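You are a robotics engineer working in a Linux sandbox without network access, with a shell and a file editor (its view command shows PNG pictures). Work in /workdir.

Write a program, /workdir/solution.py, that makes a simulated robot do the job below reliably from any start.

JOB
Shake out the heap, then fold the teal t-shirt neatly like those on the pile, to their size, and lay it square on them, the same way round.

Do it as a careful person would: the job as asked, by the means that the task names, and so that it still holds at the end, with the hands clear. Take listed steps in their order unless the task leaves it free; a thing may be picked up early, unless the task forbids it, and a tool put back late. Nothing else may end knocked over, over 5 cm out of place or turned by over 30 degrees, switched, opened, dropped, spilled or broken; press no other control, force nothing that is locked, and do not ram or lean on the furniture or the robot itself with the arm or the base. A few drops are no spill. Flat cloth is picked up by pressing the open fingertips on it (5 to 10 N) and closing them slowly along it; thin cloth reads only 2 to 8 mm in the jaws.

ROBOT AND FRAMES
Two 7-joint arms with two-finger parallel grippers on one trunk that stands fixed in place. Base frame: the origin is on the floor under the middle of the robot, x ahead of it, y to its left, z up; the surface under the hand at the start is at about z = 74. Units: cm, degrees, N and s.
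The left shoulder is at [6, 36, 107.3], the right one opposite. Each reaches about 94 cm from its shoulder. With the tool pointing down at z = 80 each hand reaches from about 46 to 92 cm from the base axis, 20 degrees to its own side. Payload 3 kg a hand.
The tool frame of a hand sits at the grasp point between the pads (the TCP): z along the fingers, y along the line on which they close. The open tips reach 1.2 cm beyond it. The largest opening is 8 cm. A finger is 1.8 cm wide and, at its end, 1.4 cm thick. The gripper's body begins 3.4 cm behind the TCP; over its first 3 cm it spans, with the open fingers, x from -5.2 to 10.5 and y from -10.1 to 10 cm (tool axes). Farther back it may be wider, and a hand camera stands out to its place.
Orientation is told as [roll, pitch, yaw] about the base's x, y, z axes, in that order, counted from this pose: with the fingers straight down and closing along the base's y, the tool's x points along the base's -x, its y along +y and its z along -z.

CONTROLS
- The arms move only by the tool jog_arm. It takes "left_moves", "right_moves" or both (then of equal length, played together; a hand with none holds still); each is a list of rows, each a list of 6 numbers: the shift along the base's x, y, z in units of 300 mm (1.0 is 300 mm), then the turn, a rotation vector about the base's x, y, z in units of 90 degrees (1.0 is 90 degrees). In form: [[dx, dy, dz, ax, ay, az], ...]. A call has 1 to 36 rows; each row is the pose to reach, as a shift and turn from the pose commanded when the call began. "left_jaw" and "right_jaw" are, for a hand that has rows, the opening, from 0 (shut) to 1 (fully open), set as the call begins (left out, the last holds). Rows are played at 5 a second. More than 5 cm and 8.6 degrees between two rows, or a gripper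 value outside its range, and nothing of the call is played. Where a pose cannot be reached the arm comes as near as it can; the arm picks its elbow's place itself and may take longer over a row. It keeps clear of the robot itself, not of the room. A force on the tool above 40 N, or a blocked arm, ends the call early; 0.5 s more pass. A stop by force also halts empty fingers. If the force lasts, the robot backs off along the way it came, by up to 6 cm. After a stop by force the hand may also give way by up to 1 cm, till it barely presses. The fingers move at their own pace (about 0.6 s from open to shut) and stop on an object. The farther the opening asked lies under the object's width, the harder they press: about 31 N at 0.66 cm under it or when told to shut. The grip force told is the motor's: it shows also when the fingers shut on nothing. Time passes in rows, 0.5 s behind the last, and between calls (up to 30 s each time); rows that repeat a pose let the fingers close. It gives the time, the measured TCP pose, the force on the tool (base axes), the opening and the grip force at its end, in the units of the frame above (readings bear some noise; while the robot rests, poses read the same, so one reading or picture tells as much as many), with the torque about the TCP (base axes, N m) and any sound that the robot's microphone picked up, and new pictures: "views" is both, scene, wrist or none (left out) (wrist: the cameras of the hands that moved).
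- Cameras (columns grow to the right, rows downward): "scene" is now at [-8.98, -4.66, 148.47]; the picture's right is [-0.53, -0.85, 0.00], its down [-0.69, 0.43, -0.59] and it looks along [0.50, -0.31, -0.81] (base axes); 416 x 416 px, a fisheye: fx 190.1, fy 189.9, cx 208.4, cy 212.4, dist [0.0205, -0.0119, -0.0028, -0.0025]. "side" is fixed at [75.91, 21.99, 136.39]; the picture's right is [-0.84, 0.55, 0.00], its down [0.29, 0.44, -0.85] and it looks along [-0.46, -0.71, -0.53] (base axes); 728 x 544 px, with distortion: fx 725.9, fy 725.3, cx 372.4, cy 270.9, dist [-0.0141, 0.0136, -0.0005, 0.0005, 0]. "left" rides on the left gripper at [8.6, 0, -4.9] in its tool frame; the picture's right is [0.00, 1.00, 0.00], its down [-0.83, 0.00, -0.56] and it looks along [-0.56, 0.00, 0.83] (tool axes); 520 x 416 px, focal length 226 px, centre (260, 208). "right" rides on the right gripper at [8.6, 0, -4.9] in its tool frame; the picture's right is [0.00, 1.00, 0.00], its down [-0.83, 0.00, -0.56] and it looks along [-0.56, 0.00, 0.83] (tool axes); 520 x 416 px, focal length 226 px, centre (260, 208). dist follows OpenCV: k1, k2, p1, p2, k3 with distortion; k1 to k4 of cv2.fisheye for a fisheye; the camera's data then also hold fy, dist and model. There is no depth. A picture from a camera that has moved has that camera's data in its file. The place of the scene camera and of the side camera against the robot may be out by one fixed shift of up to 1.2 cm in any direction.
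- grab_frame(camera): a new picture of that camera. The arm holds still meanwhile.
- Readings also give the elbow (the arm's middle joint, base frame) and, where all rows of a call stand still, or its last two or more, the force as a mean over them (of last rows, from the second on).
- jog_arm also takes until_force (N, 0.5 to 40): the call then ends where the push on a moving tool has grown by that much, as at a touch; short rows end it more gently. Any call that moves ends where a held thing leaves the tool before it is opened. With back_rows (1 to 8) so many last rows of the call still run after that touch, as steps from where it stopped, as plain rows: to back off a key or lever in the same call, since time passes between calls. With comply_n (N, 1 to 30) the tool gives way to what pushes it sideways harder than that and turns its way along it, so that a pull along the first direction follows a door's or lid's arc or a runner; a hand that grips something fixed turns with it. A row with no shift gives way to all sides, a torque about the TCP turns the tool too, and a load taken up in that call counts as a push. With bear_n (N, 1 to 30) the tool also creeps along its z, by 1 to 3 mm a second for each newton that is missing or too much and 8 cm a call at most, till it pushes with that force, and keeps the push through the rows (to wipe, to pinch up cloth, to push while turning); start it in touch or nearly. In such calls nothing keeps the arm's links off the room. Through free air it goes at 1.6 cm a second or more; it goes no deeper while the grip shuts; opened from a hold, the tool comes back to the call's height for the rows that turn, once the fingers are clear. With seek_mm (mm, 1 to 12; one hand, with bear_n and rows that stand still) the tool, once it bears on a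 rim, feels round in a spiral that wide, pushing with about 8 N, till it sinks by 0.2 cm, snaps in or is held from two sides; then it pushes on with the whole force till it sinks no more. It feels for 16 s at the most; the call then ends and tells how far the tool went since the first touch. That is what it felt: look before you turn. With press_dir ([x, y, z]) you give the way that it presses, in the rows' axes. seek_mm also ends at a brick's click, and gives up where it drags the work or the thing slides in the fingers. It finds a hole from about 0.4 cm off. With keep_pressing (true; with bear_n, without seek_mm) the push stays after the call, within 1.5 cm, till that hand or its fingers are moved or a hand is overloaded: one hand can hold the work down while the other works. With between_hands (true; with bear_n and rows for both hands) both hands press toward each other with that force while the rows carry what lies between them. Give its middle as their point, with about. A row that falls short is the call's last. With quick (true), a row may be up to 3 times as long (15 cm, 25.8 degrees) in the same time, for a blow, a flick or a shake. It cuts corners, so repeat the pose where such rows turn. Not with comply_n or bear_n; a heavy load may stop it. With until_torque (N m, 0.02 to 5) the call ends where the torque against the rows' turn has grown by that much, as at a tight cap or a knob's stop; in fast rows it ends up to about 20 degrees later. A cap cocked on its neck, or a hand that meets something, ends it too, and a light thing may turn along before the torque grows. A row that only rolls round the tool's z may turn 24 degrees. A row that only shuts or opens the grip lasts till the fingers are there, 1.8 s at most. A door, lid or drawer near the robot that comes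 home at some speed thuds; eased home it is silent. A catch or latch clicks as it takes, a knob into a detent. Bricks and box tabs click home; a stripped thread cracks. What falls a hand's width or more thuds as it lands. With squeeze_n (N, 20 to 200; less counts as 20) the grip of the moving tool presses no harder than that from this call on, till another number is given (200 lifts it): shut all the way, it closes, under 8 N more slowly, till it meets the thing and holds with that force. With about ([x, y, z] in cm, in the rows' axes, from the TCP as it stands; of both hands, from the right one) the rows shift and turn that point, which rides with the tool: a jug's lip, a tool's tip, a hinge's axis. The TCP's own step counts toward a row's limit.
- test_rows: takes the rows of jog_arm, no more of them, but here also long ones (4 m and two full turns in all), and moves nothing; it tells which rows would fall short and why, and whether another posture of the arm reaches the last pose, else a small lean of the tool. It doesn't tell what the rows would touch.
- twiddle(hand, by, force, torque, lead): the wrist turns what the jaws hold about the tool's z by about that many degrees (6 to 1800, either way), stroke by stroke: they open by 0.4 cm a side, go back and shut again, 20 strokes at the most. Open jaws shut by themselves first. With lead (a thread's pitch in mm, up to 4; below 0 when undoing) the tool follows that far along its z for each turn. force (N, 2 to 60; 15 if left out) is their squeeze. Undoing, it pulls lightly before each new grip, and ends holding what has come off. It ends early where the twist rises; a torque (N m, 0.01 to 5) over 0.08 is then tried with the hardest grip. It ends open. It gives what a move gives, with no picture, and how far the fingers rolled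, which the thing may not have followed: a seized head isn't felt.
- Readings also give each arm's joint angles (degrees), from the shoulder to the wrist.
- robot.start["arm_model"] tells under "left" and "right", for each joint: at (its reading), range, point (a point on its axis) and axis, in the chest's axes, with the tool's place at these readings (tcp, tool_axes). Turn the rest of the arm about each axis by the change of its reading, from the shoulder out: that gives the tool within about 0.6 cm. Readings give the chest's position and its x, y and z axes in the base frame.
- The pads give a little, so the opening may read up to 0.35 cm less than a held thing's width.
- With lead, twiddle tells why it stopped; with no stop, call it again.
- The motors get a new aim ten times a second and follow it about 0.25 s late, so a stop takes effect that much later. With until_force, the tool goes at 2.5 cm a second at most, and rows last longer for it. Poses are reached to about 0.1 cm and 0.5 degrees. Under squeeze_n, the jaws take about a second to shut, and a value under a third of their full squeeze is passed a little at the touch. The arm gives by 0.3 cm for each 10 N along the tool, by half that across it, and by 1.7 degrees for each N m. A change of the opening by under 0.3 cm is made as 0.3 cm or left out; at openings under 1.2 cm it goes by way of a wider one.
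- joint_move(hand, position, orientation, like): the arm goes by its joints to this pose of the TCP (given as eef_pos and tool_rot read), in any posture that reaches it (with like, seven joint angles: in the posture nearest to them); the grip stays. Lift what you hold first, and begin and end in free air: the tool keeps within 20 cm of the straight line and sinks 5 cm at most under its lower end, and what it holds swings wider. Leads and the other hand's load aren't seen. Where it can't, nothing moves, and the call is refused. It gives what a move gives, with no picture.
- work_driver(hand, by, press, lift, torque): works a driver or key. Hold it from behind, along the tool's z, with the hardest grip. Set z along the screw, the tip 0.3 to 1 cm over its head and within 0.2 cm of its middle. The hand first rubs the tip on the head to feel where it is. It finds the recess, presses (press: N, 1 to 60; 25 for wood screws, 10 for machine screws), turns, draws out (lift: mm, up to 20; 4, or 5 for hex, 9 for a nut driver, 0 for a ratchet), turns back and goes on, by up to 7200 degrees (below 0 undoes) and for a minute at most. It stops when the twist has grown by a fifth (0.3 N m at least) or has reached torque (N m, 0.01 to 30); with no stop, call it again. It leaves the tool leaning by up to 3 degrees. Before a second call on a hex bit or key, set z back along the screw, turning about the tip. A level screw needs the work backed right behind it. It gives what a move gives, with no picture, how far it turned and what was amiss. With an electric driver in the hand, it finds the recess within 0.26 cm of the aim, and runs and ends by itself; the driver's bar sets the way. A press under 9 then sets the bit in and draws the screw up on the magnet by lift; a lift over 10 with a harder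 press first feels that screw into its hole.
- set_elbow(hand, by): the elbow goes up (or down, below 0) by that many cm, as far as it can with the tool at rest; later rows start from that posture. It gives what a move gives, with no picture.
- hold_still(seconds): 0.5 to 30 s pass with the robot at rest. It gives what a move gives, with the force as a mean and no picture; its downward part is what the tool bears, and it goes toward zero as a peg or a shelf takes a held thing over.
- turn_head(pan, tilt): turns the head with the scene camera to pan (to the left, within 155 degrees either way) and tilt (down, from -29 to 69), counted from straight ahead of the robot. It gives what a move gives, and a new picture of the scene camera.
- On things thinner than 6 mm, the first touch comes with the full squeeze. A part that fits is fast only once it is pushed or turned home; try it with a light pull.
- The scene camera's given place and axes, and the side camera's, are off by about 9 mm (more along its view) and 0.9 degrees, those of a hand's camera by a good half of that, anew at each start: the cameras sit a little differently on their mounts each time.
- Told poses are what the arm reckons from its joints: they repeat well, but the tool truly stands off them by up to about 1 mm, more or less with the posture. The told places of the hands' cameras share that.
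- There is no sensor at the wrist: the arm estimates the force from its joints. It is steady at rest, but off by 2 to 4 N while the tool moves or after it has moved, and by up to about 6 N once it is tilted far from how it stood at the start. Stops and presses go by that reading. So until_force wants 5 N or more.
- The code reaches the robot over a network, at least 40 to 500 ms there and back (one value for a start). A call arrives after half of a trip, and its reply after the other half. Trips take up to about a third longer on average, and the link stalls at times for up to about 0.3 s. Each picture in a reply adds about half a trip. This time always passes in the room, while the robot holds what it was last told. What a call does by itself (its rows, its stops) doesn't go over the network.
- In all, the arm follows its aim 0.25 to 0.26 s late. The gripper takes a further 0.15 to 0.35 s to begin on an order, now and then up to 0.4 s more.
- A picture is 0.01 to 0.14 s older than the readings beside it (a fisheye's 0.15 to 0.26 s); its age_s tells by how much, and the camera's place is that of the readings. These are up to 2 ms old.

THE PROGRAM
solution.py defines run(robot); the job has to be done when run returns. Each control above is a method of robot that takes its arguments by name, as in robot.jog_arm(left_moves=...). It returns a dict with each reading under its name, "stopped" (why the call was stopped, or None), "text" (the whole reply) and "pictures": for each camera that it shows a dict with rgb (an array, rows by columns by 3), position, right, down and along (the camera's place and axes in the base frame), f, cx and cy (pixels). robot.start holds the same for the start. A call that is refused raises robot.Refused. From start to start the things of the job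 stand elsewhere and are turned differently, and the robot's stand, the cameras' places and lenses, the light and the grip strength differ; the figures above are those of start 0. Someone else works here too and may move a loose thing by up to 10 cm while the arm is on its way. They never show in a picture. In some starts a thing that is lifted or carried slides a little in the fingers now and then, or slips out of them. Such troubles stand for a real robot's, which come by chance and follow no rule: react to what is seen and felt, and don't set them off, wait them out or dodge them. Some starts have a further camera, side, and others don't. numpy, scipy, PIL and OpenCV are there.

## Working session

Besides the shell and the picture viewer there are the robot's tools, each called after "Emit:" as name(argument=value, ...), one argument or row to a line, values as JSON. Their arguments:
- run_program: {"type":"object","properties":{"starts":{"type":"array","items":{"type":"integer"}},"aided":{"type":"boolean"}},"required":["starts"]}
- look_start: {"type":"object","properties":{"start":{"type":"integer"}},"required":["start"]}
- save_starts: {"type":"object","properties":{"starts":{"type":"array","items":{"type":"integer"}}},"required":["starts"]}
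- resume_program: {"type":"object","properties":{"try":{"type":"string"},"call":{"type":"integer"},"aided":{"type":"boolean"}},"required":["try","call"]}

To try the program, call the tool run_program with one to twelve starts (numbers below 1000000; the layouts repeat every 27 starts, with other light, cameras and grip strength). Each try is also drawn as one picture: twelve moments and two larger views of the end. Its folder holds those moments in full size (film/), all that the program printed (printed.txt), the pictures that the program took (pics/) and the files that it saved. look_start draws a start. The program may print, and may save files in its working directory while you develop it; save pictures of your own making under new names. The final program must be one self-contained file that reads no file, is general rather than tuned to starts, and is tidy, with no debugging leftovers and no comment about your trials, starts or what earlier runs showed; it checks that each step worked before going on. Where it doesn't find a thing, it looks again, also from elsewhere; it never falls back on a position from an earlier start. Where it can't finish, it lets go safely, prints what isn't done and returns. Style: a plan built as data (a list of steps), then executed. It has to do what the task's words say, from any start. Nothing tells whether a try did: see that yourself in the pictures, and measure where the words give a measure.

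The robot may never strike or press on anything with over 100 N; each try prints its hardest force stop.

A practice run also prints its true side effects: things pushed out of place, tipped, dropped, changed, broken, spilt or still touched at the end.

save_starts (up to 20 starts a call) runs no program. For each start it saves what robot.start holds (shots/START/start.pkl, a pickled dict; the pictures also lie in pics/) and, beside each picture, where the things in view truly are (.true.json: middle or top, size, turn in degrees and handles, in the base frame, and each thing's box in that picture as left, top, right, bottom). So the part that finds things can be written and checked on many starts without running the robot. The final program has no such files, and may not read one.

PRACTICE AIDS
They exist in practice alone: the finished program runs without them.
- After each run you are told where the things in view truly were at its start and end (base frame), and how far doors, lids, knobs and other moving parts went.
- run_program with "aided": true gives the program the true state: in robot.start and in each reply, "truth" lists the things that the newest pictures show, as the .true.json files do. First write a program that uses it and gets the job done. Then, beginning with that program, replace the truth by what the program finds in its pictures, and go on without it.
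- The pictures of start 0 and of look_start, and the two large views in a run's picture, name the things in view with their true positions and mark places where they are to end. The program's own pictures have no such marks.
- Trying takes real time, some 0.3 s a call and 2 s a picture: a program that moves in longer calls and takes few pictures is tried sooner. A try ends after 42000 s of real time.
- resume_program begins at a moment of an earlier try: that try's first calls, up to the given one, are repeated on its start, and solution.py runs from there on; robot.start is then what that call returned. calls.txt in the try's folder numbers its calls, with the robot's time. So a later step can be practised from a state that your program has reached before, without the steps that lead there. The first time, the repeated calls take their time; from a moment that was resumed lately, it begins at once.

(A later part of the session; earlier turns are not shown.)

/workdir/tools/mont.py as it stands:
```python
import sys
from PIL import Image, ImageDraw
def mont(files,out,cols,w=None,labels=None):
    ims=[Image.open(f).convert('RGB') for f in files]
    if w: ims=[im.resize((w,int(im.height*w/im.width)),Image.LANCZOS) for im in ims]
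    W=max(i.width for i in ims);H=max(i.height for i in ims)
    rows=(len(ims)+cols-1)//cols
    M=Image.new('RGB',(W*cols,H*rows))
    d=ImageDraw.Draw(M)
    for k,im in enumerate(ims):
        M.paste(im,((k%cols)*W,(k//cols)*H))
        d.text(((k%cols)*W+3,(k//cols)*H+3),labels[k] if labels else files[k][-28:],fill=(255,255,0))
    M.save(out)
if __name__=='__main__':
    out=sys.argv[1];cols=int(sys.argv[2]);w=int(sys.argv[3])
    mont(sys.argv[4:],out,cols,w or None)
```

```bash
cd /workdir; for k in 0 9 4 21; do echo == $k; grep -v '^ *[TP] ' runs/025_start$k/log.txt | cut -c1-260 | tail -28; done
```

```text
== 0
      J [38.9, 22.2, 26.8, 134.7, 24.6, -16.3, -31.0] e[ 18.  21. 134.] [-32.6, 33.3, 7.5, 126.6, -11.9, 20.8, 25.2] e[ 27. -48. 129.]
#20 pinch<spread:shut t=65.3 w=136  | l [36.03, -17.9, 92.05] F[-1.3, 0.0, -1.8] o0.34 | r [55.42, -57.64, 75.49] F[2.3, -1.0, 6.5] o0.48
      J [38.9, 22.2, 26.8, 134.7, 24.6, -16.3, -31.0] e[ 18.  21. 134.] [-32.4, 33.3, 7.4, 126.4, -11.8, 21.0, 25.2] e[ 27. -48. 129.]
#21 lay_sideways<spread t=69.9 w=165  | l [34.55, -31.17, 136.04] F[-0.7, 0.2, -3.2] o0.34 | r [28.96, -82.83, 129.9] F[1.5, -0.3, 0.0] o0.48
      J [42.7, 7.4, 25.4, 90.6, 8.7, 28.5, 50.9] e[ 12.  26. 138.] [-52.6, -16.8, -12.4, 108.4, 6.7, 70.8, 1.7] e[  4. -36. 140.]
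#22 tauten<lay_sideways t=73.5 w=135 stopped in row 11 (right hand): the force on the tool changed by as mu | l [34.49, -31.37, 135.92] F[-0.7, -2.3, -2.9] o0.34 | r [28.49, -87.68, 129.24] F[0.3, 4.3, -0.9] o0.48
      J [42.8, 7.8, 25.6, 90.3, 8.8, 28.6, 50.4] e[ 12.  26. 138.] [-52.9, -9.2, -15.5, 101.5, 8.9, 70.9, -1.9] e[  6. -40. 140.]
  > tauten 57.0
#23 lay_sideways<spread t=78.2 w=135  | l [61.98, -25.17, 89.09] F[-1.1, -1.1, -2.0] o0.34 | r [77.51, -79.23, 81.51] F[-0.6, 2.2, -0.2] o0.48
      J [12.9, 64.9, 46.8, 85.0, 5.1, -1.1, 6.5] e[ 35.  23. 116.] [-26.1, 62.4, -6.7, 69.0, 8.0, 21.1, 33.1] e[ 34. -51. 115.]
#24 look_down<lay_sideways t=82.5 w=54  | l [49.79, -2.37, 117.06] F[0.4, 0.9, -0.5] o3.64 | r [51.96, -62.09, 129.89] F[1.0, 0.8, -1.1] o3.57
      J [3.6, 14.7, 39.8, 87.2, 0.9, 92.4, 43.1] e[ 20.  30. 136.] [-29.8, 7.5, 3.6, 73.3, -7.3, 112.2, -28.2] e[ 17. -42. 138.]
  > relocate_pile Pile([53.81 -6.48],2.6,27.58,35.58)
  > locate_hem_corner None
#25 look_down<spread t=84.6 w=5  | l [49.8, -2.41, 117.07] F[0.0, 0.9, -0.1] o3.64 | r [55.88, -65.96, 132.58] F[1.6, 0.8, 0.1] o3.57
      J [3.6, 14.7, 39.8, 87.2, 0.9, 92.4, 43.1] e[ 20.  30. 136.] [-28.0, 34.5, 1.0, 26.4, -9.7, 132.1, -32.5] e[ 28. -48. 129.]
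   SHORT ['right hand out of reach, approached as far as the arm can: row 2 (row 2: the arm is stretched; short by 1.4 cm and 0.0 degrees)']
#26 look_down<spread t=85.7 w=3  | l [49.78, -2.39, 117.07] F[0.0, 1.1, 0.0] o3.64 | r [55.91, -65.97, 132.55] F[1.4, 0.0, -0.7] o3.57
      J [3.6, 14.7, 39.8, 87.1, 0.9, 92.5, 43.1] e[ 20.  30. 136.] [-28.0, 34.5, 0.9, 26.5, -9.7, 131.9, -32.5] e[ 28. -48. 129.]
   SHORT ['right hand out of reach, approached as far as the arm can: row 1 (row 1: the arm is stretched; short by 3.2 cm and 0.0 degrees)']
#27 look_down<spread t=86.9 w=3  | l [49.78, -2.39, 117.07] F[-0.1, 1.1, 0.0] o3.64 | r [55.91, -65.97, 132.55] F[1.3, 0.0, -0.7] o3.57
      J [3.6, 14.7, 39.8, 87.1, 0.9, 92.5, 43.1] e[ 20.  30. 136.] [-28.0, 34.5, 0.9, 26.5, -9.7, 131.9, -32.5] e[ 28. -48. 129.]
   SHORT ['right hand out of reach, approached as far as the arm can: row 1 (row 1: the arm is stretched; short by 3.2 cm and 0.0 degrees)']
#28 look_down<spread t=88.1 w=3  | l [49.79, -2.39, 117.07] F[0.0, 0.9, -0.1] o3.64 | r [55.99, -66.04, 132.53] F[1.4, -0.3, -0.7] o3.57
      J [3.6, 14.7, 39.8, 87.1, 0.9, 92.5, 43.1] e[ 20.  30. 136.] [-27.8, 35.5, 0.7, 24.8, -9.8, 132.5, -33.2] e[ 28. -48. 128.]
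   SHORT ['right hand out of reach, approached as far as the arm can: row 1 (row 1: the arm is stretched; short by 3.2 cm and 0.0 degrees)']
PRINT Trying to spread it face up: an arm cannot reach where it should go.
PRINT Not done: spread it face up; fold its sides under; fold it across and lay it on the pile; check that it lies neatly.
== 9
      J [41.9, 21.7, 23.3, 134.9, 21.7, -16.0, -27.2] e[ 18.  21. 134.] [-24.8, 34.3, 1.8, 124.0, -2.5, 21.6, 20.9] e[ 28. -46. 129.]
#20 pinch<spread:shut t=62.6 w=142  | l [36.01, -17.93, 92.04] F[0.7, 0.3, -1.4] o0.42 | r [57.13, -57.38, 75.46] F[-1.1, 0.9, 9.8] o0.45
      J [41.9, 21.7, 23.3, 134.9, 21.7, -16.0, -27.2] e[ 18.  21. 134.] [-24.6, 34.4, 1.6, 123.9, -2.5, 21.6, 21.0] e[ 29. -46. 129.]
#21 lay_sideways<spread t=67.2 w=179  | l [34.48, -37.12, 136.04] F[-0.5, -1.3, -2.6] o0.42 | r [29.07, -88.86, 129.98] F[1.2, 1.5, 0.9] o0.45
      J [56.0, 18.6, 15.2, 75.2, 2.0, 31.9, 56.5] e[ 14.  20. 135.] [-41.9, -7.0, -25.8, 97.6, 8.2, 72.1, -1.8] e[  6. -41. 140.]
#22 tauten<lay_sideways t=70.2 w=115  | l [34.46, -37.22, 135.96] F[-0.7, -4.4, -2.6] o0.42 | r [28.58, -93.77, 129.47] F[0.9, 6.1, 1.3] o0.45
      J [55.9, 18.9, 15.3, 75.0, 2.2, 32.0, 56.2] e[ 14.  20. 135.] [-44.0, 2.4, -29.0, 88.2, 13.9, 74.2, -7.1] e[  9. -45. 139.]
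  > tauten 57.2
#23 lay_sideways<spread t=74.9 w=147  | l [62.07, -31.16, 89.1] F[-1.5, -3.7, -2.1] o0.42 | r [77.51, -85.42, 81.28] F[-1.1, 3.1, 0.8] o0.45
      J [23.5, 70.8, 42.1, 68.5, -2.4, 4.4, 17.2] e[ 33.  18. 112.] [-27.9, 73.1, -12.6, 49.7, 17.8, 30.5, 26.3] e[ 34. -53. 109.]
#24 look_down<lay_sideways t=79.6 w=69  | l [41.15, -8.68, 117.06] F[1.4, -0.5, 0.9] o3.6 | r [51.98, -62.12, 130.01] F[-0.7, 1.0, 0.8] o3.64
      J [12.0, 9.2, 39.1, 93.4, 5.6, 88.5, 50.5] e[ 16.  28. 138.] [-20.2, 7.8, -7.3, 72.7, -6.1, 112.5, -29.2] e[ 17. -41. 138.]
  > relocate_pile Pile([ 45.28 -12.69],0.2,27.90,35.85)
  > locate_hem_corner None
#25 look_down<spread t=81.7 w=4  | l [41.19, -8.71, 117.07] F[0.4, 0.1, 1.1] o3.6 | r [55.9, -65.96, 132.56] F[-1.1, 0.5, 0.5] o3.64
      J [12.0, 9.3, 39.1, 93.4, 5.6, 88.5, 50.5] e[ 16.  28. 138.] [-24.1, 33.7, -9.1, 28.3, -4.2, 131.0, -34.6] e[ 28. -47. 129.]
   SHORT ['right hand out of reach, approached as far as the arm can: row 2 (row 2: the arm is stretched; short by 1.4 cm and 0.0 degrees)']
#26 look_down<spread t=82.8 w=3  | l [41.16, -8.69, 117.08] F[0.2, 0.2, 1.1] o3.6 | r [55.88, -65.95, 132.55] F[-0.5, 2.1, 1.4] o3.64
      J [12.1, 9.3, 39.1, 93.4, 5.6, 88.6, 50.5] e[ 16.  28. 138.] [-24.1, 33.6, -9.1, 28.6, -4.2, 130.9, -34.6] e[ 28. -47. 129.]
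   SHORT ['right hand out of reach, approached as far as the arm can: row 1 (row 1: the arm is stretched; short by 3.3 cm and 0.0 degrees)']
#27 look_down<spread t=83.9 w=3  | l [41.16, -8.69, 117.08] F[1.2, 1.4, -0.3] o3.6 | r [55.88, -65.95, 132.59] F[-0.4, 1.3, 0.9] o3.64
      J [12.1, 9.3, 39.1, 93.4, 5.6, 88.6, 50.5] e[ 16.  28. 138.] [-24.4, 35.2, -8.9, 25.5, -4.1, 132.3, -34.7] e[ 28. -47. 128.]
   SHORT ['right hand out of reach, approached as far as the arm can: row 1 (row 1: the arm is stretched; short by 3.3 cm and 0.0 degrees)']
#28 look_down<spread t=84.9 w=3  | l [41.16, -8.69, 117.07] F[1.3, 1.7, 0.1] o3.6 | r [55.88, -65.96, 132.55] F[-0.6, 1.1, 0.6] o3.64
      J [12.1, 9.3, 39.1, 93.3, 5.6, 88.6, 50.5] e[ 16.  28. 138.] [-24.4, 35.2, -8.9, 25.6, -4.1, 132.3, -34.7] e[ 28. -48. 128.]
   SHORT ['right hand out of reach, approached as far as the arm can: row 1 (row 1: the arm is stretched; short by 3.3 cm and 0.0 degrees)']
PRINT Trying to spread it face up: an arm cannot reach where it should go.
PRINT Not done: spread it face up; fold its sides under; fold it across and lay it on the pile; check that it lies neatly.
== 4
      J [41.1, 21.8, 23.5, 135.3, 19.0, -16.5, -25.1] e[ 18.  21. 134.] [-30.4, 33.0, 6.2, 127.0, -9.9, 20.4, 25.5] e[ 27. -47. 129.]
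#20 pinch<spread:shut t=56.4 w=157  | l [35.99, -17.9, 92.02] F[-0.9, 1.3, 1.5] o0.41 | r [55.59, -57.04, 75.49] F[-0.7, 0.7, 8.6] o0.38
      J [41.1, 21.8, 23.5, 135.3, 19.0, -16.5, -25.1] e[ 18.  21. 134.] [-30.0, 33.1, 5.9, 126.9, -10.0, 20.3, 25.8] e[ 27. -47. 129.]
#21 lay_sideways<spread t=60.8 w=197  | l [34.57, -34.29, 136.05] F[-0.3, -1.2, 1.6] o0.41 | r [29.05, -85.9, 130.03] F[-0.4, 0.3, -0.2] o0.38
      J [45.1, 13.7, 25.6, 83.1, 1.6, 29.9, 55.9] e[ 14.  23. 136.] [-49.6, -11.8, -16.8, 102.9, 7.4, 71.5, -0.1] e[  5. -38. 140.]
#22 tauten<lay_sideways t=62.6 w=60 stopped in row 6 (right hand): the force on the tool changed by as muc | l [34.47, -34.36, 135.99] F[-1.4, -1.9, 1.0] o0.41 | r [28.9, -87.56, 129.67] F[0.0, 2.6, -0.5] o0.38
      J [45.2, 13.7, 25.6, 83.1, 1.5, 29.8, 56.0] e[ 14.  23. 136.] [-49.8, -9.1, -17.9, 100.6, 8.5, 71.5, -1.5] e[  6. -40. 140.]
  > tauten 53.9
#23 lay_sideways<spread t=67.2 w=171  | l [61.94, -28.3, 89.09] F[-1.4, -0.6, 2.5] o0.41 | r [76.82, -79.2, 81.5] F[0.1, 1.8, 1.4] o0.38
      J [16.8, 69.0, 45.6, 77.1, -7.7, 1.6, 18.5] e[ 34.  21. 113.] [-25.2, 61.2, -7.9, 71.4, 10.4, 20.1, 31.6] e[ 34. -50. 115.]
#24 look_down<lay_sideways t=71.9 w=107  | l [44.11, -6.3, 116.92] F[0.2, -0.7, 0.0] o3.62 | r [51.93, -62.11, 129.95] F[-0.4, 1.4, -0.4] o3.57
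      J [-0.1, 12.0, 49.5, 92.3, 2.0, 89.6, 49.5] e[ 18.  30. 137.] [-25.5, 7.7, -1.2, 72.9, -6.9, 112.6, -28.3] e[ 17. -42. 138.]
  > relocate_pile Pile([ 48.1 -10.3],-10.9,27.75,35.82)
  > locate_hem_corner None
#25 look_down<spread t=73.8 w=5  | l [44.08, -6.39, 116.95] F[-0.3, -0.4, 0.6] o3.62 | r [55.94, -65.96, 132.55] F[-0.5, -0.8, 0.7] o3.57
      J [0.0, 12.1, 49.5, 92.2, 2.0, 89.6, 49.7] e[ 18.  30. 137.] [-26.5, 35.2, -3.4, 25.4, -7.0, 132.3, -33.4] e[ 28. -48. 128.]
   SHORT ['right hand out of reach, approached as far as the arm can: row 2 (row 2: the arm is stretched; short by 1.4 cm and 0.0 degrees)']
#26 look_down<spread t=74.7 w=4  | l [44.08, -6.36, 116.96] F[0.9, -0.1, 0.8] o3.62 | r [55.94, -65.97, 132.54] F[1.9, 0.2, 0.6] o3.57
      J [0.0, 12.1, 49.5, 92.2, 2.0, 89.6, 49.7] e[ 18.  30. 137.] [-26.3, 34.4, -3.7, 26.8, -7.0, 131.7, -33.9] e[ 28. -47. 129.]
   SHORT ['right hand out of reach, approached as far as the arm can: row 1 (row 1: the arm is stretched; short by 3.2 cm and 0.0 degrees)']
#27 look_down<spread t=75.5 w=3  | l [44.07, -6.36, 116.96] F[0.8, -0.2, 0.8] o3.62 | r [55.96, -65.99, 132.54] F[0.9, -0.3, 0.6] o3.57
      J [0.0, 12.1, 49.5, 92.2, 2.0, 89.6, 49.7] e[ 18.  30. 137.] [-26.3, 34.5, -3.7, 26.8, -7.0, 131.6, -33.9] e[ 28. -47. 129.]
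   SHORT ['right hand out of reach, approached as far as the arm can: row 1 (row 1: the arm is stretched; short by 3.2 cm and 0.0 degrees)']
#28 look_down<spread t=76.5 w=3  | l [44.07, -6.36, 116.96] F[0.9, -0.2, 1.0] o3.62 | r [55.96, -65.99, 132.54] F[0.8, -0.4, 0.6] o3.57
      J [0.0, 12.1, 49.5, 92.2, 2.0, 89.6, 49.7] e[ 18.  30. 137.] [-26.3, 34.5, -3.7, 26.8, -7.0, 131.6, -33.9] e[ 28. -47. 129.]
   SHORT ['right hand out of reach, approached as far as the arm can: row 1 (row 1: the arm is stretched; short by 3.2 cm and 0.0 degrees)']
PRINT Trying to spread it face up: an arm cannot reach where it should go.
PRINT Not done: spread it face up; fold its sides under; fold it across and lay it on the pile; check that it lies neatly.
== 21
      J [41.5, -7.2, 3.9, 155.4, 14.4, 19.7, -58.2] e[  9.  33. 140.] [-47.8, 23.8, 84.4, 140.3, 145.0, -32.9, -207.7] e[ 21. -40. 136.]
   SHORT ['right hand out of reach, approached as far as the arm can: row 8 (row 8: joint 6, 7 at its end (1 is at the shoulder); short by 2.7 cm and 1.0 degrees)']
#39 look_down<fold_across t=142.1 w=3  | l [39.23, 5.99, 97.34] F[-0.9, 0.8, -0.9] o3.55 | r [36.79, -19.08, 90.62] F[-1.8, 1.9, 0.5] o3.62
      J [40.0, -12.0, 0.7, 150.7, 15.5, 33.3, -61.8] e[  7.  35. 140.] [-49.1, 23.8, 85.4, 140.6, 145.1, -32.6, -208.1] e[ 21. -41. 136.]
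   SHORT ['right hand out of reach, approached as far as the arm can: row 1 (row 1: joint 6, 7 at its end (1 is at the shoulder); short by 7.4 cm and 4.0 degrees)']
#40 look_down<fold_across t=143.1 w=4  | l [39.53, 6.31, 98.04] F[0.5, -1.5, -1.1] o3.55 | r [36.83, -19.14, 90.82] F[-2.2, 1.9, 0.1] o3.62
      J [39.5, -12.6, 0.4, 149.7, 14.8, 35.7, -61.7] e[  7.  35. 140.] [-49.8, 23.9, 85.9, 140.5, 145.2, -32.9, -208.3] e[ 21. -41. 136.]
   SHORT ['right hand out of reach, approached as far as the arm can: row 1 (row 1: joint 6, 7 at its end (1 is at the shoulder); short by 4.4 cm and 3.0 degrees)']
#41 look_down<fold_across t=144.1 w=3  | l [39.7, 6.35, 98.45] F[0.4, -0.6, -0.1] o3.55 | r [36.84, -19.16, 90.92] F[-2.2, 1.7, -0.2] o3.62
      J [39.5, -12.9, 0.1, 149.4, 15.3, 36.4, -62.3] e[  7.  35. 140.] [-50.6, 23.8, 86.7, 140.6, 145.4, -32.7, -208.3] e[ 21. -41. 136.]
   SHORT ['right hand out of reach, approached as far as the arm can: row 1 (row 1: joint 6, 7 at its end (1 is at the shoulder); short by 4.3 cm and 3.0 degrees)']
PRINT Trying to fold it across and lay it on the pile: an arm cannot reach where it should go.
#42 give_up t=147.3 w=5  | l [39.66, 7.67, 116.42] F[1.1, -1.3, 0.5] o7.95 | r [36.83, -19.15, 90.92] F[-1.8, 2.0, 0.2] o3.62
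      J [36.8, -26.0, -0.2, 133.5, 10.2, 65.7, -57.1] e[  1.  40. 139.] [-50.6, 23.8, 86.7, 140.6, 145.4, -32.7, -208.2] e[ 21. -41. 136.]
#43 give_up t=149.1 w=3  | l [39.66, 7.65, 116.38] F[1.1, -0.7, 0.6] o7.95 | r [36.77, -19.23, 91.22] F[-2.0, 2.0, 0.0] o8.0
      J [36.8, -26.0, -0.2, 133.5, 10.3, 65.7, -57.2] e[  1.  40. 139.] [-51.8, 23.8, 87.9, 140.7, 145.6, -33.1, -208.5] e[ 20. -41. 136.]
   SHORT ['right hand out of reach, approached as far as the arm can: row 4 (row 4: joint 6, 7 at its end (1 is at the shoulder); short by 2.1 cm and 0.0 degrees)']
#44 give_up t=150.3 w=2  | l [39.65, 7.66, 116.38] F[1.5, -0.8, 0.6] o7.95 | r [36.72, -19.27, 91.42] F[-1.8, 2.4, 0.7] o8.0
      J [36.8, -26.0, -0.3, 133.5, 10.3, 65.7, -57.2] e[  1.  40. 139.] [-53.4, 23.9, 89.3, 141.0, 145.8, -32.9, -208.7] e[ 20. -41. 136.]
   SHORT ['right hand out of reach, approached as far as the arm can: row 3 (row 3: joint 6, 7 at its end (1 is at the shoulder); short by 1.9 cm and 0.0 degrees)']
#45 give_up t=151.3 w=2  | l [39.66, 7.64, 116.38] F[3.3, -0.8, 0.9] o7.95 | r [36.76, -19.26, 91.45] F[-2.4, 2.2, 1.0] o8.0
      J [36.8, -26.0, -0.2, 133.5, 10.3, 65.7, -57.2] e[  1.  40. 139.] [-52.6, 23.4, 89.0, 140.9, 145.5, -33.2, -208.1] e[ 20. -41. 136.]
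   SHORT ['right hand out of reach, approached as far as the arm can: row 2 (row 2: joint 6, 7 at its end (1 is at the shoulder); short by 1.9 cm and 0.0 degrees)']
#46 give_up t=152.1 w=1  | l [39.65, 7.66, 116.38] F[3.7, -1.0, 1.5] o7.95 | r [36.65, -19.25, 91.66] F[-3.0, 1.7, 1.3] o8.0
      J [36.8, -26.0, -0.2, 133.5, 10.3, 65.7, -57.2] e[  1.  40. 139.] [-54.1, 23.3, 90.4, 141.2, 145.8, -33.0, -208.3] e[ 20. -41. 136.]
   SHORT ['right hand out of reach, approached as far as the arm can: row 1 (row 1: joint 6, 7 at its end (1 is at the shoulder); short by 1.6 cm and 1.0 degrees)']
PRINT While letting go: an arm cannot reach where it should go
PRINT Not done: fold it across and lay it on the pile; check that it lies neatly.
```

```bash
cd /workdir && fs=""; for k in 0 9 1 4 12 5 10 2 17 7 13 21; do n=$(grep -E '^#[0-9]+ look_down<lay_sideways' runs/025_start$k/log.txt | head -1 | sed 's/#\([0-9]*\).*/\1/'); fs="$fs runs/025_start$k/p$(printf %03d $n)_right.png"; done; python tools/mont.py /tmp/m39.png 4 480 $fs; for k in 0 9 1 4 12 5 10 2 17 7 13 21; do echo $k $(grep -E 'tauten [0-9]|locate_hem' runs/025_start$k/log.txt | tr '\n' ' '); done
```

```text
0 > tauten 57.0 > locate_hem_corner None
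9 > tauten 57.2 > locate_hem_corner None
1 > tauten 53.9 > locate_hem_corner None
4 > tauten 53.9 > locate_hem_corner None
12 > tauten 56.9 > locate_hem_corner None
5 > tauten 56.3 > locate_hem_corner None
10 > tauten 55.1 > locate_hem_corner None
2 > tauten 57.2 > locate_hem_corner ([ 39.2 -34.8],-77.3)
17 > tauten 57.2 > locate_hem_corner ([ 38. -32.],-85.8) > tauten 57.5
7 > tauten 57.2 > locate_hem_corner ([ 35.5 -35. ],-88.6) > tauten 62.7
13 > tauten 56.2 > locate_hem_corner ([ 39. -29.],-88.6) > tauten 60.3
21 > tauten 57.2 > locate_hem_corner ([ 40.8 -27.5],-98.5) > tauten 61.4
```

View /tmp/m39.png

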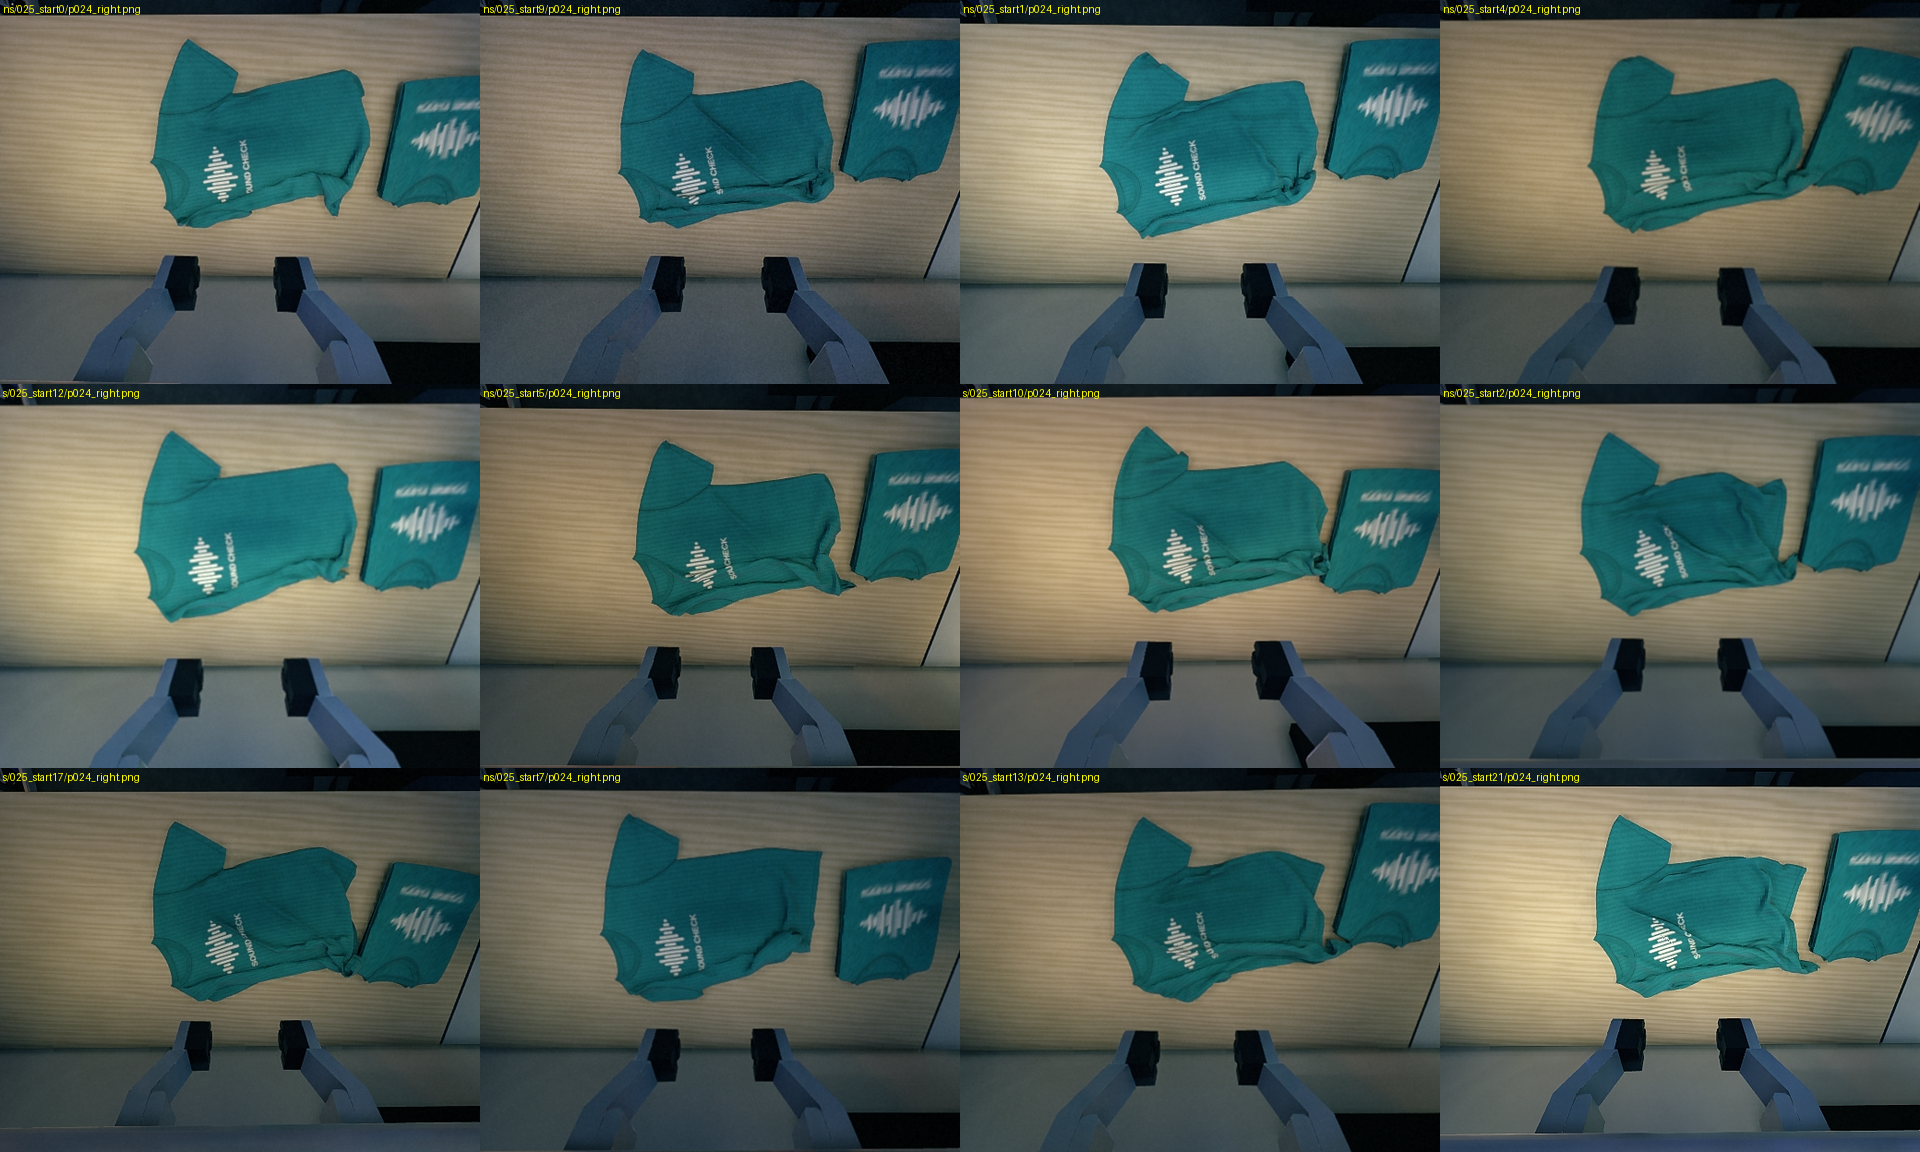

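```bash
cd /workdir && cat dev/e6.py | sed -n 1,200p | cut -c1-260; ls dev; ls runs | sed 's/_start.*//' | uniq -c | tail -12
```

```text
AX=np.array([42.,-28]); TABLE=74.05; TIP=1.2; LR=('left','right'); CALM=5.5
def look_pose(az,z=100,d=27): return (at(AX-d*along(az),z),aim(az,60))
def pinch(b,poses,opening=8,force=7,via=None,shift=None,tag='pinch'):
    m=Motion(b,*poses)
    m.to(**{h:(via[h] if via else [])+[(p+[0,0,9],R)] for h,(p,R) in poses.items()}).to(speed=4,ramp=2,**{h:(p+[0,0,1.3],R) for h,(p,R) in poses.items()}).wait(1).play(jaw={h:opening/8 for h in poses},tag=tag+' near')
    if not GHOST and any(np.linalg.norm(b.pos(h)-p-[0,0,1.3])>1.2 for h,(p,R) in poses.items()):
        log('NOT THERE'); Motion(b,*poses).to(speed=3,**{h:(p+[0,0,1.3],R) for h,(p,R) in poses.items()}).wait(1).play(tag='nearer')
        assert all(np.linalg.norm(b.pos(h)-p-[0,0,1.3])<3 for h,(p,R) in poses.items())
    Motion(b,*poses).wait(5).play(bear_n=force,tag=tag+' press',views='wrist')
    m=Motion(b,*poses)
    if shift: m.wait(1).to(speed=1,ramp=1,**{h:(b.pos(h)+shift[h],None) for h in poses})
    else: m.wait(1)
    m.play(jaw=0,bear_n=force,tag=tag+' shut',views='wrist')
    miss=[h for h in poses if b.last[h+'_opening']<0.07]
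    if miss and not GHOST:
        log('MISS',miss); inward=0*b.pos('left') if len(poses)<2 else 2.5*unit(at(b.pos('left')-b.pos('right'),0))
        Motion(b,*miss).by([0,0,2],speed=2,ramp=1).wait(2).to(speed=3,ramp=1,**{h:(b.pos(h)+[0,0,1.3]-SIDE[h]*inward*(1 if tag!='length' else .4),None) for h in miss}).play(jaw=1,tag='reopen')
        Motion(b,*miss).wait(7).play(bear_n=12,tag='press again',views='wrist')
        Motion(b,*miss).wait(1).play(jaw=0,bear_n=12,tag='shut again',views='wrist')
        assert all(b.last[h+'_opening']>0.07 for h in miss)
def side(b):
    try: b.snap('side')
    except Exception: pass
def tidy(b):
    if left_of(unit(b.pos('right')[:2]-[6,-36]))@(np.array(b.last['right_elbow'][:2])-[6,-36])>4.5: b.call('set_elbow',hand='right',by=15)
def span(b): return np.linalg.norm(b.pos('left')-b.pos('right'))
def tauten(b,force,most=5):
    D=span(b); d=unit(b.pos('right')-b.pos('left'))
    Motion(b,'right').to(speed=0.5,ramp=1,right=(b.pos('right')+(most if not GHOST else 2)*d,None)).play(until_force=force,tag='tauten',views='both')
    log('span',D,span(b),'pull',b.last['left_wrist_force']@d,b.last['right_wrist_force']@d); return span(b)
def top_view(b,m,p,left,again=True):
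    m.to(left=left,right=(p,rpy(0,24,0))).wait(1).play(jaw=0.45,views='both',tag='release+look')
    plan=Plan(b.cams['right'],TABLE+0.4,b.pile) if again else None
    if again: tidy(b)
    return plan
def diagonal(b,V):
    b.call('turn_head',pan=-30,tilt=36)
    Motion(b).to(left=[([50,0,110],rpy(0,0,-50)),look_pose(-138)],right=([50.5,-51.5,90],rpy(0,0,90))).play(views='both')
    pinch(b,{'right':(at([50.5,-51.5],TABLE+TIP),rpy(0,0,90))},tag='tip')
    Motion(b).to(right=[(b.pos('right')+[0,0,12],None),([*AX,112],None),([*AX,145],aim(70,55)),([*AX,166],aim(80,80))]).wait(8).play(views='both',tag='hang'); c1=b.cams['left']
    Motion(b,'left').to(left=look_pose(-110)).wait(1).play(views='both',tag='look')
    T=tips([c1,b.cams['left']],AX); t=np.array(b.tr['own_corners']); log('tips',[p.round(1) for p in T])
    c=b.cams['left']; rays=tip_rays(c,AX)[0]; p=t[0]
    if rays:
        u=min(rays,key=lambda u:u[2]); far=np.linalg.norm((AX-c.pos[:2])); r=np.linalg.norm((T[0]-c.pos)[:2]) if T else far-6
        q=c.pos+u*np.clip(r,far-12,far+8)/np.linalg.norm(u[:2]); log('aim',q.round(1))
        if np.linalg.norm(q-p)<7: p=q
    az=float(np.clip(heading(p-c.pos),-130,-105)); R=aim(az,85); d=at(along(az),0); p=p+[0,0,V['up']]
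    for attempt in range(2):
        Motion(b,'left').to(left=(p-12*d,R),ramp=2).to(left=(p+V['deep']*d,R),speed=4.5,ramp=2).play(views='wrist',tag='reach')
        Motion(b,'left').wait(1).play(jaw=0,views='wrist',tag='shut')
        if b.last['left_opening']>0.07 or GHOST: break
        log('MISS air'); assert attempt==0; Motion(b,'left').back(13).wait(6).play(jaw=1,views='wrist',tag='back'); p=np.array(b.tr['own_corners'][0])+[0,0,2.5]
    L=span(b)-0.5; log('L',L)
    c0=(b.pos('left')+b.pos('right'))/2; W={h:[] for h in LR}; yc=-18-L/2; azs={"left":-65,"right":-20}
    for u in np.linspace(0,1,6)[1:]:
        a=np.radians(90*(1-u)); c=c0+(np.array([50,yc+4,130])-c0)*u; d=(L-2*math.sin(math.pi*u))/2*np.array([0,-np.cos(a),np.sin(a)])
        W['right'].append((c+d,aim(80-80*u,80-35*u))); W['left'].append((c-d,aim(az+(-80-az)*u*u,85-40*u)))
    def both(x,z): return {h:([x,yc+SIDE[h]*L/2,z],aim(azs[h],40)) for h in LR}
    Motion(b).to(**W).shake().to(ramp=CALM,**both(66,126)).play(views='both',tag='stretch')
    Motion(b).to(speed=4.7,ramp=4,**both(36,92)).play(tag='lay')
    Motion(b,'right').wait(3).back(8).to(right=([48,-68,122],rpy(0,24,0))).wait(1).play(jaw=0.45,views='both',tag='release+look')
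    return Plan(b.cams['right'],TABLE+0.4,b.pile)
def sideways(b,V,plan):
    n=np.array(b.tr['neck'][:2]); S=np.array(b.tr['own_corners'][3][:2]); e=along(heading(S-n)-110); c=n+1.7*e
    try:
        c2,e2,f=collar(plan,[52,-74],-46,20,32,(-9,19)); log('collar',c2,heading(e2),f,'truth',c,heading(e))
        if np.linalg.norm(c2-c)<3: c,e=c2,e2
    except Exception as x: log('collar',x)
    u=V['u']; w=left_of(e); v=float(np.interp(u,*NECKLINE)); A=c+u*w-v*e
    r=plan.edge(A-5*e,e); log('edge',r); A=A+((r if r and 2<r<8 else 5)-5-2.8)*e
    pinch(b,{'right':(at(A,TABLE+TIP),hand(heading(e)+12))},tag='shoulder')
    o,ep,top=b.pile; a=-78; e=along(a); w=left_of(e); H=np.array([34,o[1]+(46-o[0])*ep[1]/ep[0]-14.3-7.5]); hang={'left':45,'right':23.7+u-2.4}
    D=math.hypot(60-v-2.8,21.5-u)
    def both(sl,sr,ul=0,ur=0,y=0,lean=20):
        zl,zr=hang['left']-sl+ul,hang['right']-sr+ur; run=math.sqrt(D**2-(zl-zr)**2-(sl-sr)**2)
        return {'left':(at(H+sl*w+(2.5-y)*e,TABLE+zl),aim(-75,55,V['spin'])),'right':(at(H+sr*w+(2.5+run-y)*e,TABLE+zr),hand(a+10,-35,lean))}
    def ways(*q): return {h:[k[h] for k in q] for h in LR}
    Motion(b).to(**ways({'left':([40,-24,106],aim(-70,48,V['spin']/2)),'right':([56,-68,102],hand(-55))},both(9,-2,21,14,6,30))).shake(9).to(ramp=CALM,**both(0,-16,17,1)).play(views='both',tag='side hang'); tidy(b)
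    D=tauten(b,V['pull'])-0.3; side(b)
    hem=b.pos('left')[2]-b.tr['own_corners'][1][2]+0.5; log('hem hangs',hem,'sleeve',b.pos('right')[2]-b.tr['own_corners'][2][2])
    if not GHOST: hang['left']=float(np.clip(hem,36,48))
    Motion(b).to(speed=4,ramp=3,**ways(both(-3,-3),both(26,26,0,0,0,25),both(28,min(32,hang['right']-6),0,0,0,28))).play(tag='lay',views='scene')
    return top_view(b,Motion(b).wait(3).back(7),[54,-62,130],([40,-10,100],hand(-70)))
def hem_corner(plan,c,e):
    w=left_of(e); p=plan.outline; q=p[(abs((p-c)@e+58)<14)&(abs((p-c)@w+22)<16)]
    k=q[np.argmax(q@(-e-w))]; d=np.linalg.norm(p-k,axis=1)
    def reach(r,t): q=p[abs(d-r)<0.3]; return q[np.argmax(q@t)]
    return k,unit(reach(9.7,w-e)-k),unit(reach(12,e-w)-k)
def sides(b,V,plan):
    n=np.array(b.tr['neck'][:2]); Hr=np.array(b.tr['own_corners'][1][:2]); log('diag',np.linalg.norm(n-Hr))
    e=along(heading(n-Hr)-math.degrees(math.atan2(23.7,60.3))); c=n+1.7*e; w=left_of(e); k,hem,seam=Hr,w,e
    try:
        c2,e2,f=collar(plan,c,-78,span=(-18,6)); log('collar',c2,heading(e2),f,'truth',c,heading(e))
        if np.linalg.norm(c2-c)<2.5: c,e=c2,e2
        k,hem,seam=hem_corner(plan,c,e); log('corner',k,heading(hem),heading(seam),'truth',Hr)
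    except Exception as x: log('collar',x)
    assert np.linalg.norm(k-Hr)<7
    w=left_of(e); A=c-V['ua']*w-6.3*e; C=k+(23.7-V['uc'])*hem-2.3*left_of(hem)
    r=plan.edge(A-5*e,e); log('shoulder',r,'A',A,'C',C)
    if r is not None and 5<r<10: A=A+(r-7.7)*e
    assert 44<np.linalg.norm(A-C)<60
    lean=float(np.interp(np.linalg.norm(C-[6,36]),[77,85],[0,20])); a0=heading(e); a1=heading(hem)-90; D=np.linalg.norm(A-C)
    pinch(b,{'left':(at(C,TABLE+TIP+0.9*math.sin(math.radians(lean))),hand(a1,a1,lean)),'right':(at(A,TABLE+TIP),hand(a0))},tag='AC',opening=V['po'])
    o,ep,top=b.pile; a=-68; e=along(a); w=left_of(e); d=V['po']/2-1.6; W=2*V['ua']-d
    o=np.array([min(o[0]+2,55.5),o[1]])+3*e
    def both(y,z,lean,slack=0): return {k:(at(o+(30.8-slack/2-(D-slack)*(k=='left'))*e+y*w,z),Rot.from_rotvec(at(e,0)*math.radians(lean)).as_matrix()@hand(a)) for k in LR}
    def ways(*q): return {h:[k[h] for k in q] for h in LR}
    F=V['ua']; Z=TABLE+1.8; T=both(F-29+V['delta'],Z+W+29,0)
    Motion(b).to(speed=9,**{h:[(at(b.pos(h)+[6,8,0],104),hand(a0)),(at(b.pos(h)*.5+T[h][0]*.5,126),hand(a))] for h in LR}).shake(8).to(speed=8,ramp=CALM,**T).play(views='both',tag='flap hang')
    D=tauten(b,V['pull'])-V['relax']; side(b)
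    Motion(b).to(speed=3.5,ramp=CALM,**both(F+V['delta'],Z+W,25)).play(views='scene',tag='flap lay'); side(b)
    Motion(b).to(speed=3.5,ramp=3,**ways(both(F-W*0.5,Z+W*0.72,25),both(F-W+0.8,top+3.5,30),both(F-W,77.6,30,1.0))).wait(1).play(views='both',tag='side lay'); side(b)
    top_view(b,Motion(b).wait(3).back(5,speed=4).by([0,0,10]),[o[0]-4,o[1]-12,128],([30,30,115],hand(-60)))
    return o,a
def length(b,V,strip):
    o,e,top=b.pile; w=left_of(e); a=heading(e); across,half=V['across'],V['half']
    os_,as_=strip; es=along(as_); ws=left_of(es); sc=(np.array(b.tr['neck'][:2])-os_)@es+1.7; lat=(np.array(b.tr['neck'][:2])-os_)@ws; log('collar at',sc,'lateral',lat)
    if abs(sc-37)>5: sc=37; lat=0
    os_=os_+np.clip(lat,-1.5,1.5)*0.6*ws
    def R(h,a,lean): return Rot.from_rotvec(at(along(a+90),0)*math.radians(-lean)).as_matrix()@hand(a if across else a-SIDE[h]*90,a-SIDE[h]*90,0 if across else 7)
    s=sc-36.3
    pinch(b,{h:(at(os_+s*es+SIDE[h]*half*ws,top+TIP+0.7),R(h,as_,0)) for h in LR},opening=V['lo'],force=V['lf'],tag='length',
          via={'left':[(at(os_+s*es+(half+4)*ws+[0,8],104),R('left',as_,0))],'right':[(at(os_+s*es-half*ws+[0,-12],104),R('right',as_,0))]},
          shift={h:at(-SIDE[h]*1.5*ws,0) for h in LR} if across else None)
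    half=span(b)/2+V['wide']; d=0.5 if across else V['lo']/2-1.6
    def both(s,h,lean,a1=a): return {k:(at(o+s*e+SIDE[k]*half*along(a1+90),top+h),R(k,a1,lean)) for k in LR}
    def turn(s,h,lean):
        W=[both(s*u,h*(0.7+0.3*u),lean*u,as_+(a-as_)*u) for u in (0,.33,.67,1)]; return {k:[q[k] for q in W] for k in LR}
    W=36.8-d
    Motion(b).to(speed=7,ramp=5,**turn(18.6+V['over'],W+4,25)).wait(2).play(views='both',tag='length hang'); side(b)
    end=float(np.interp(o[0],[44,54],[-5,25]))
    Motion(b).to(speed=3,ramp=5,**{k:[both(18.6+V['over']-2,W-1,25)[k],both(18.6-W+0.2,3.5,end)[k]] for k in LR}).wait(1).play(views='both',tag='length lay'); side(b)
    top_view(b,Motion(b).wait(3).back(3,speed=3).to(**{h:(b.pos(h)+[3,SIDE[h]*5,15],R(h,a,0)) for h in LR}),[o[0]-4,o[1]-2,116],([36,30,115],hand(-60)),False); side(b)
    Motion(b,'right').to(right=([o[0],o[1]-32,98],aim(90,10))).wait(1).play(views='wrist')
def var(**k): return {**dict(u=18,spin=45,up=3,deep=3,pull=5,relax=0,ua=14.2,uc=13.5,po=8,delta=5,across=False,half=10.5,lo=8,lf=7,wide=0.3,over=2),**k}
VARS={0:var(),2:var(spin=90,delta=3),3:var(spin=0,pull=7,delta=7),5:var(spin=90,u=21,relax=0.5,up=2),6:var(spin=45,po=6.5,lo=6.5,deep=1.5),
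      8:var(spin=0,across=True,half=12.5,up=2),1:var(spin=90,pull=7,wide=0.6),11:var(spin=110,delta=3,lf=10),12:var(spin=-40,delta=7,over=4,deep=1.5,up=2),
      17:var(spin=45,u=21,wide=0,over=0),15:var(spin=90,po=6.5,lo=5,relax=0.5),9:var(spin=0,u=15,across=True,half=12.5)}
def run(robot):
    try:
        b=B2(robot); k=which(robot); V=b.V=VARS[k]; log('start',k,V)
        t=truth(robot.start,'folded teal t-shirt'); b.pile=(np.array(t['centre'][:2]),along(t['yaw']+90),77.8)
        plan=diagonal(b,V); plan=sideways(b,V,plan); strip=sides(b,V,plan); length(b,V,strip)
    except Exception:
        import traceback; log(traceback.format_exc()); print('EXC')
base.py
bot2.py
bot3.py
bot4.py
e1.py
e2.py
e3.py
e4.py
e5.py
e6.py
flat.py
ghost.py
ghost2.py
k1.py
k2.py
keys.py
kin.py
main.py
tips.py
v1.py
wrap.py
      6 014
      6 015
     12 016
      5 017
      4 018
      3 019
     12 020
      5 021
     12 022
     12 023
     12 024
     12 025
```

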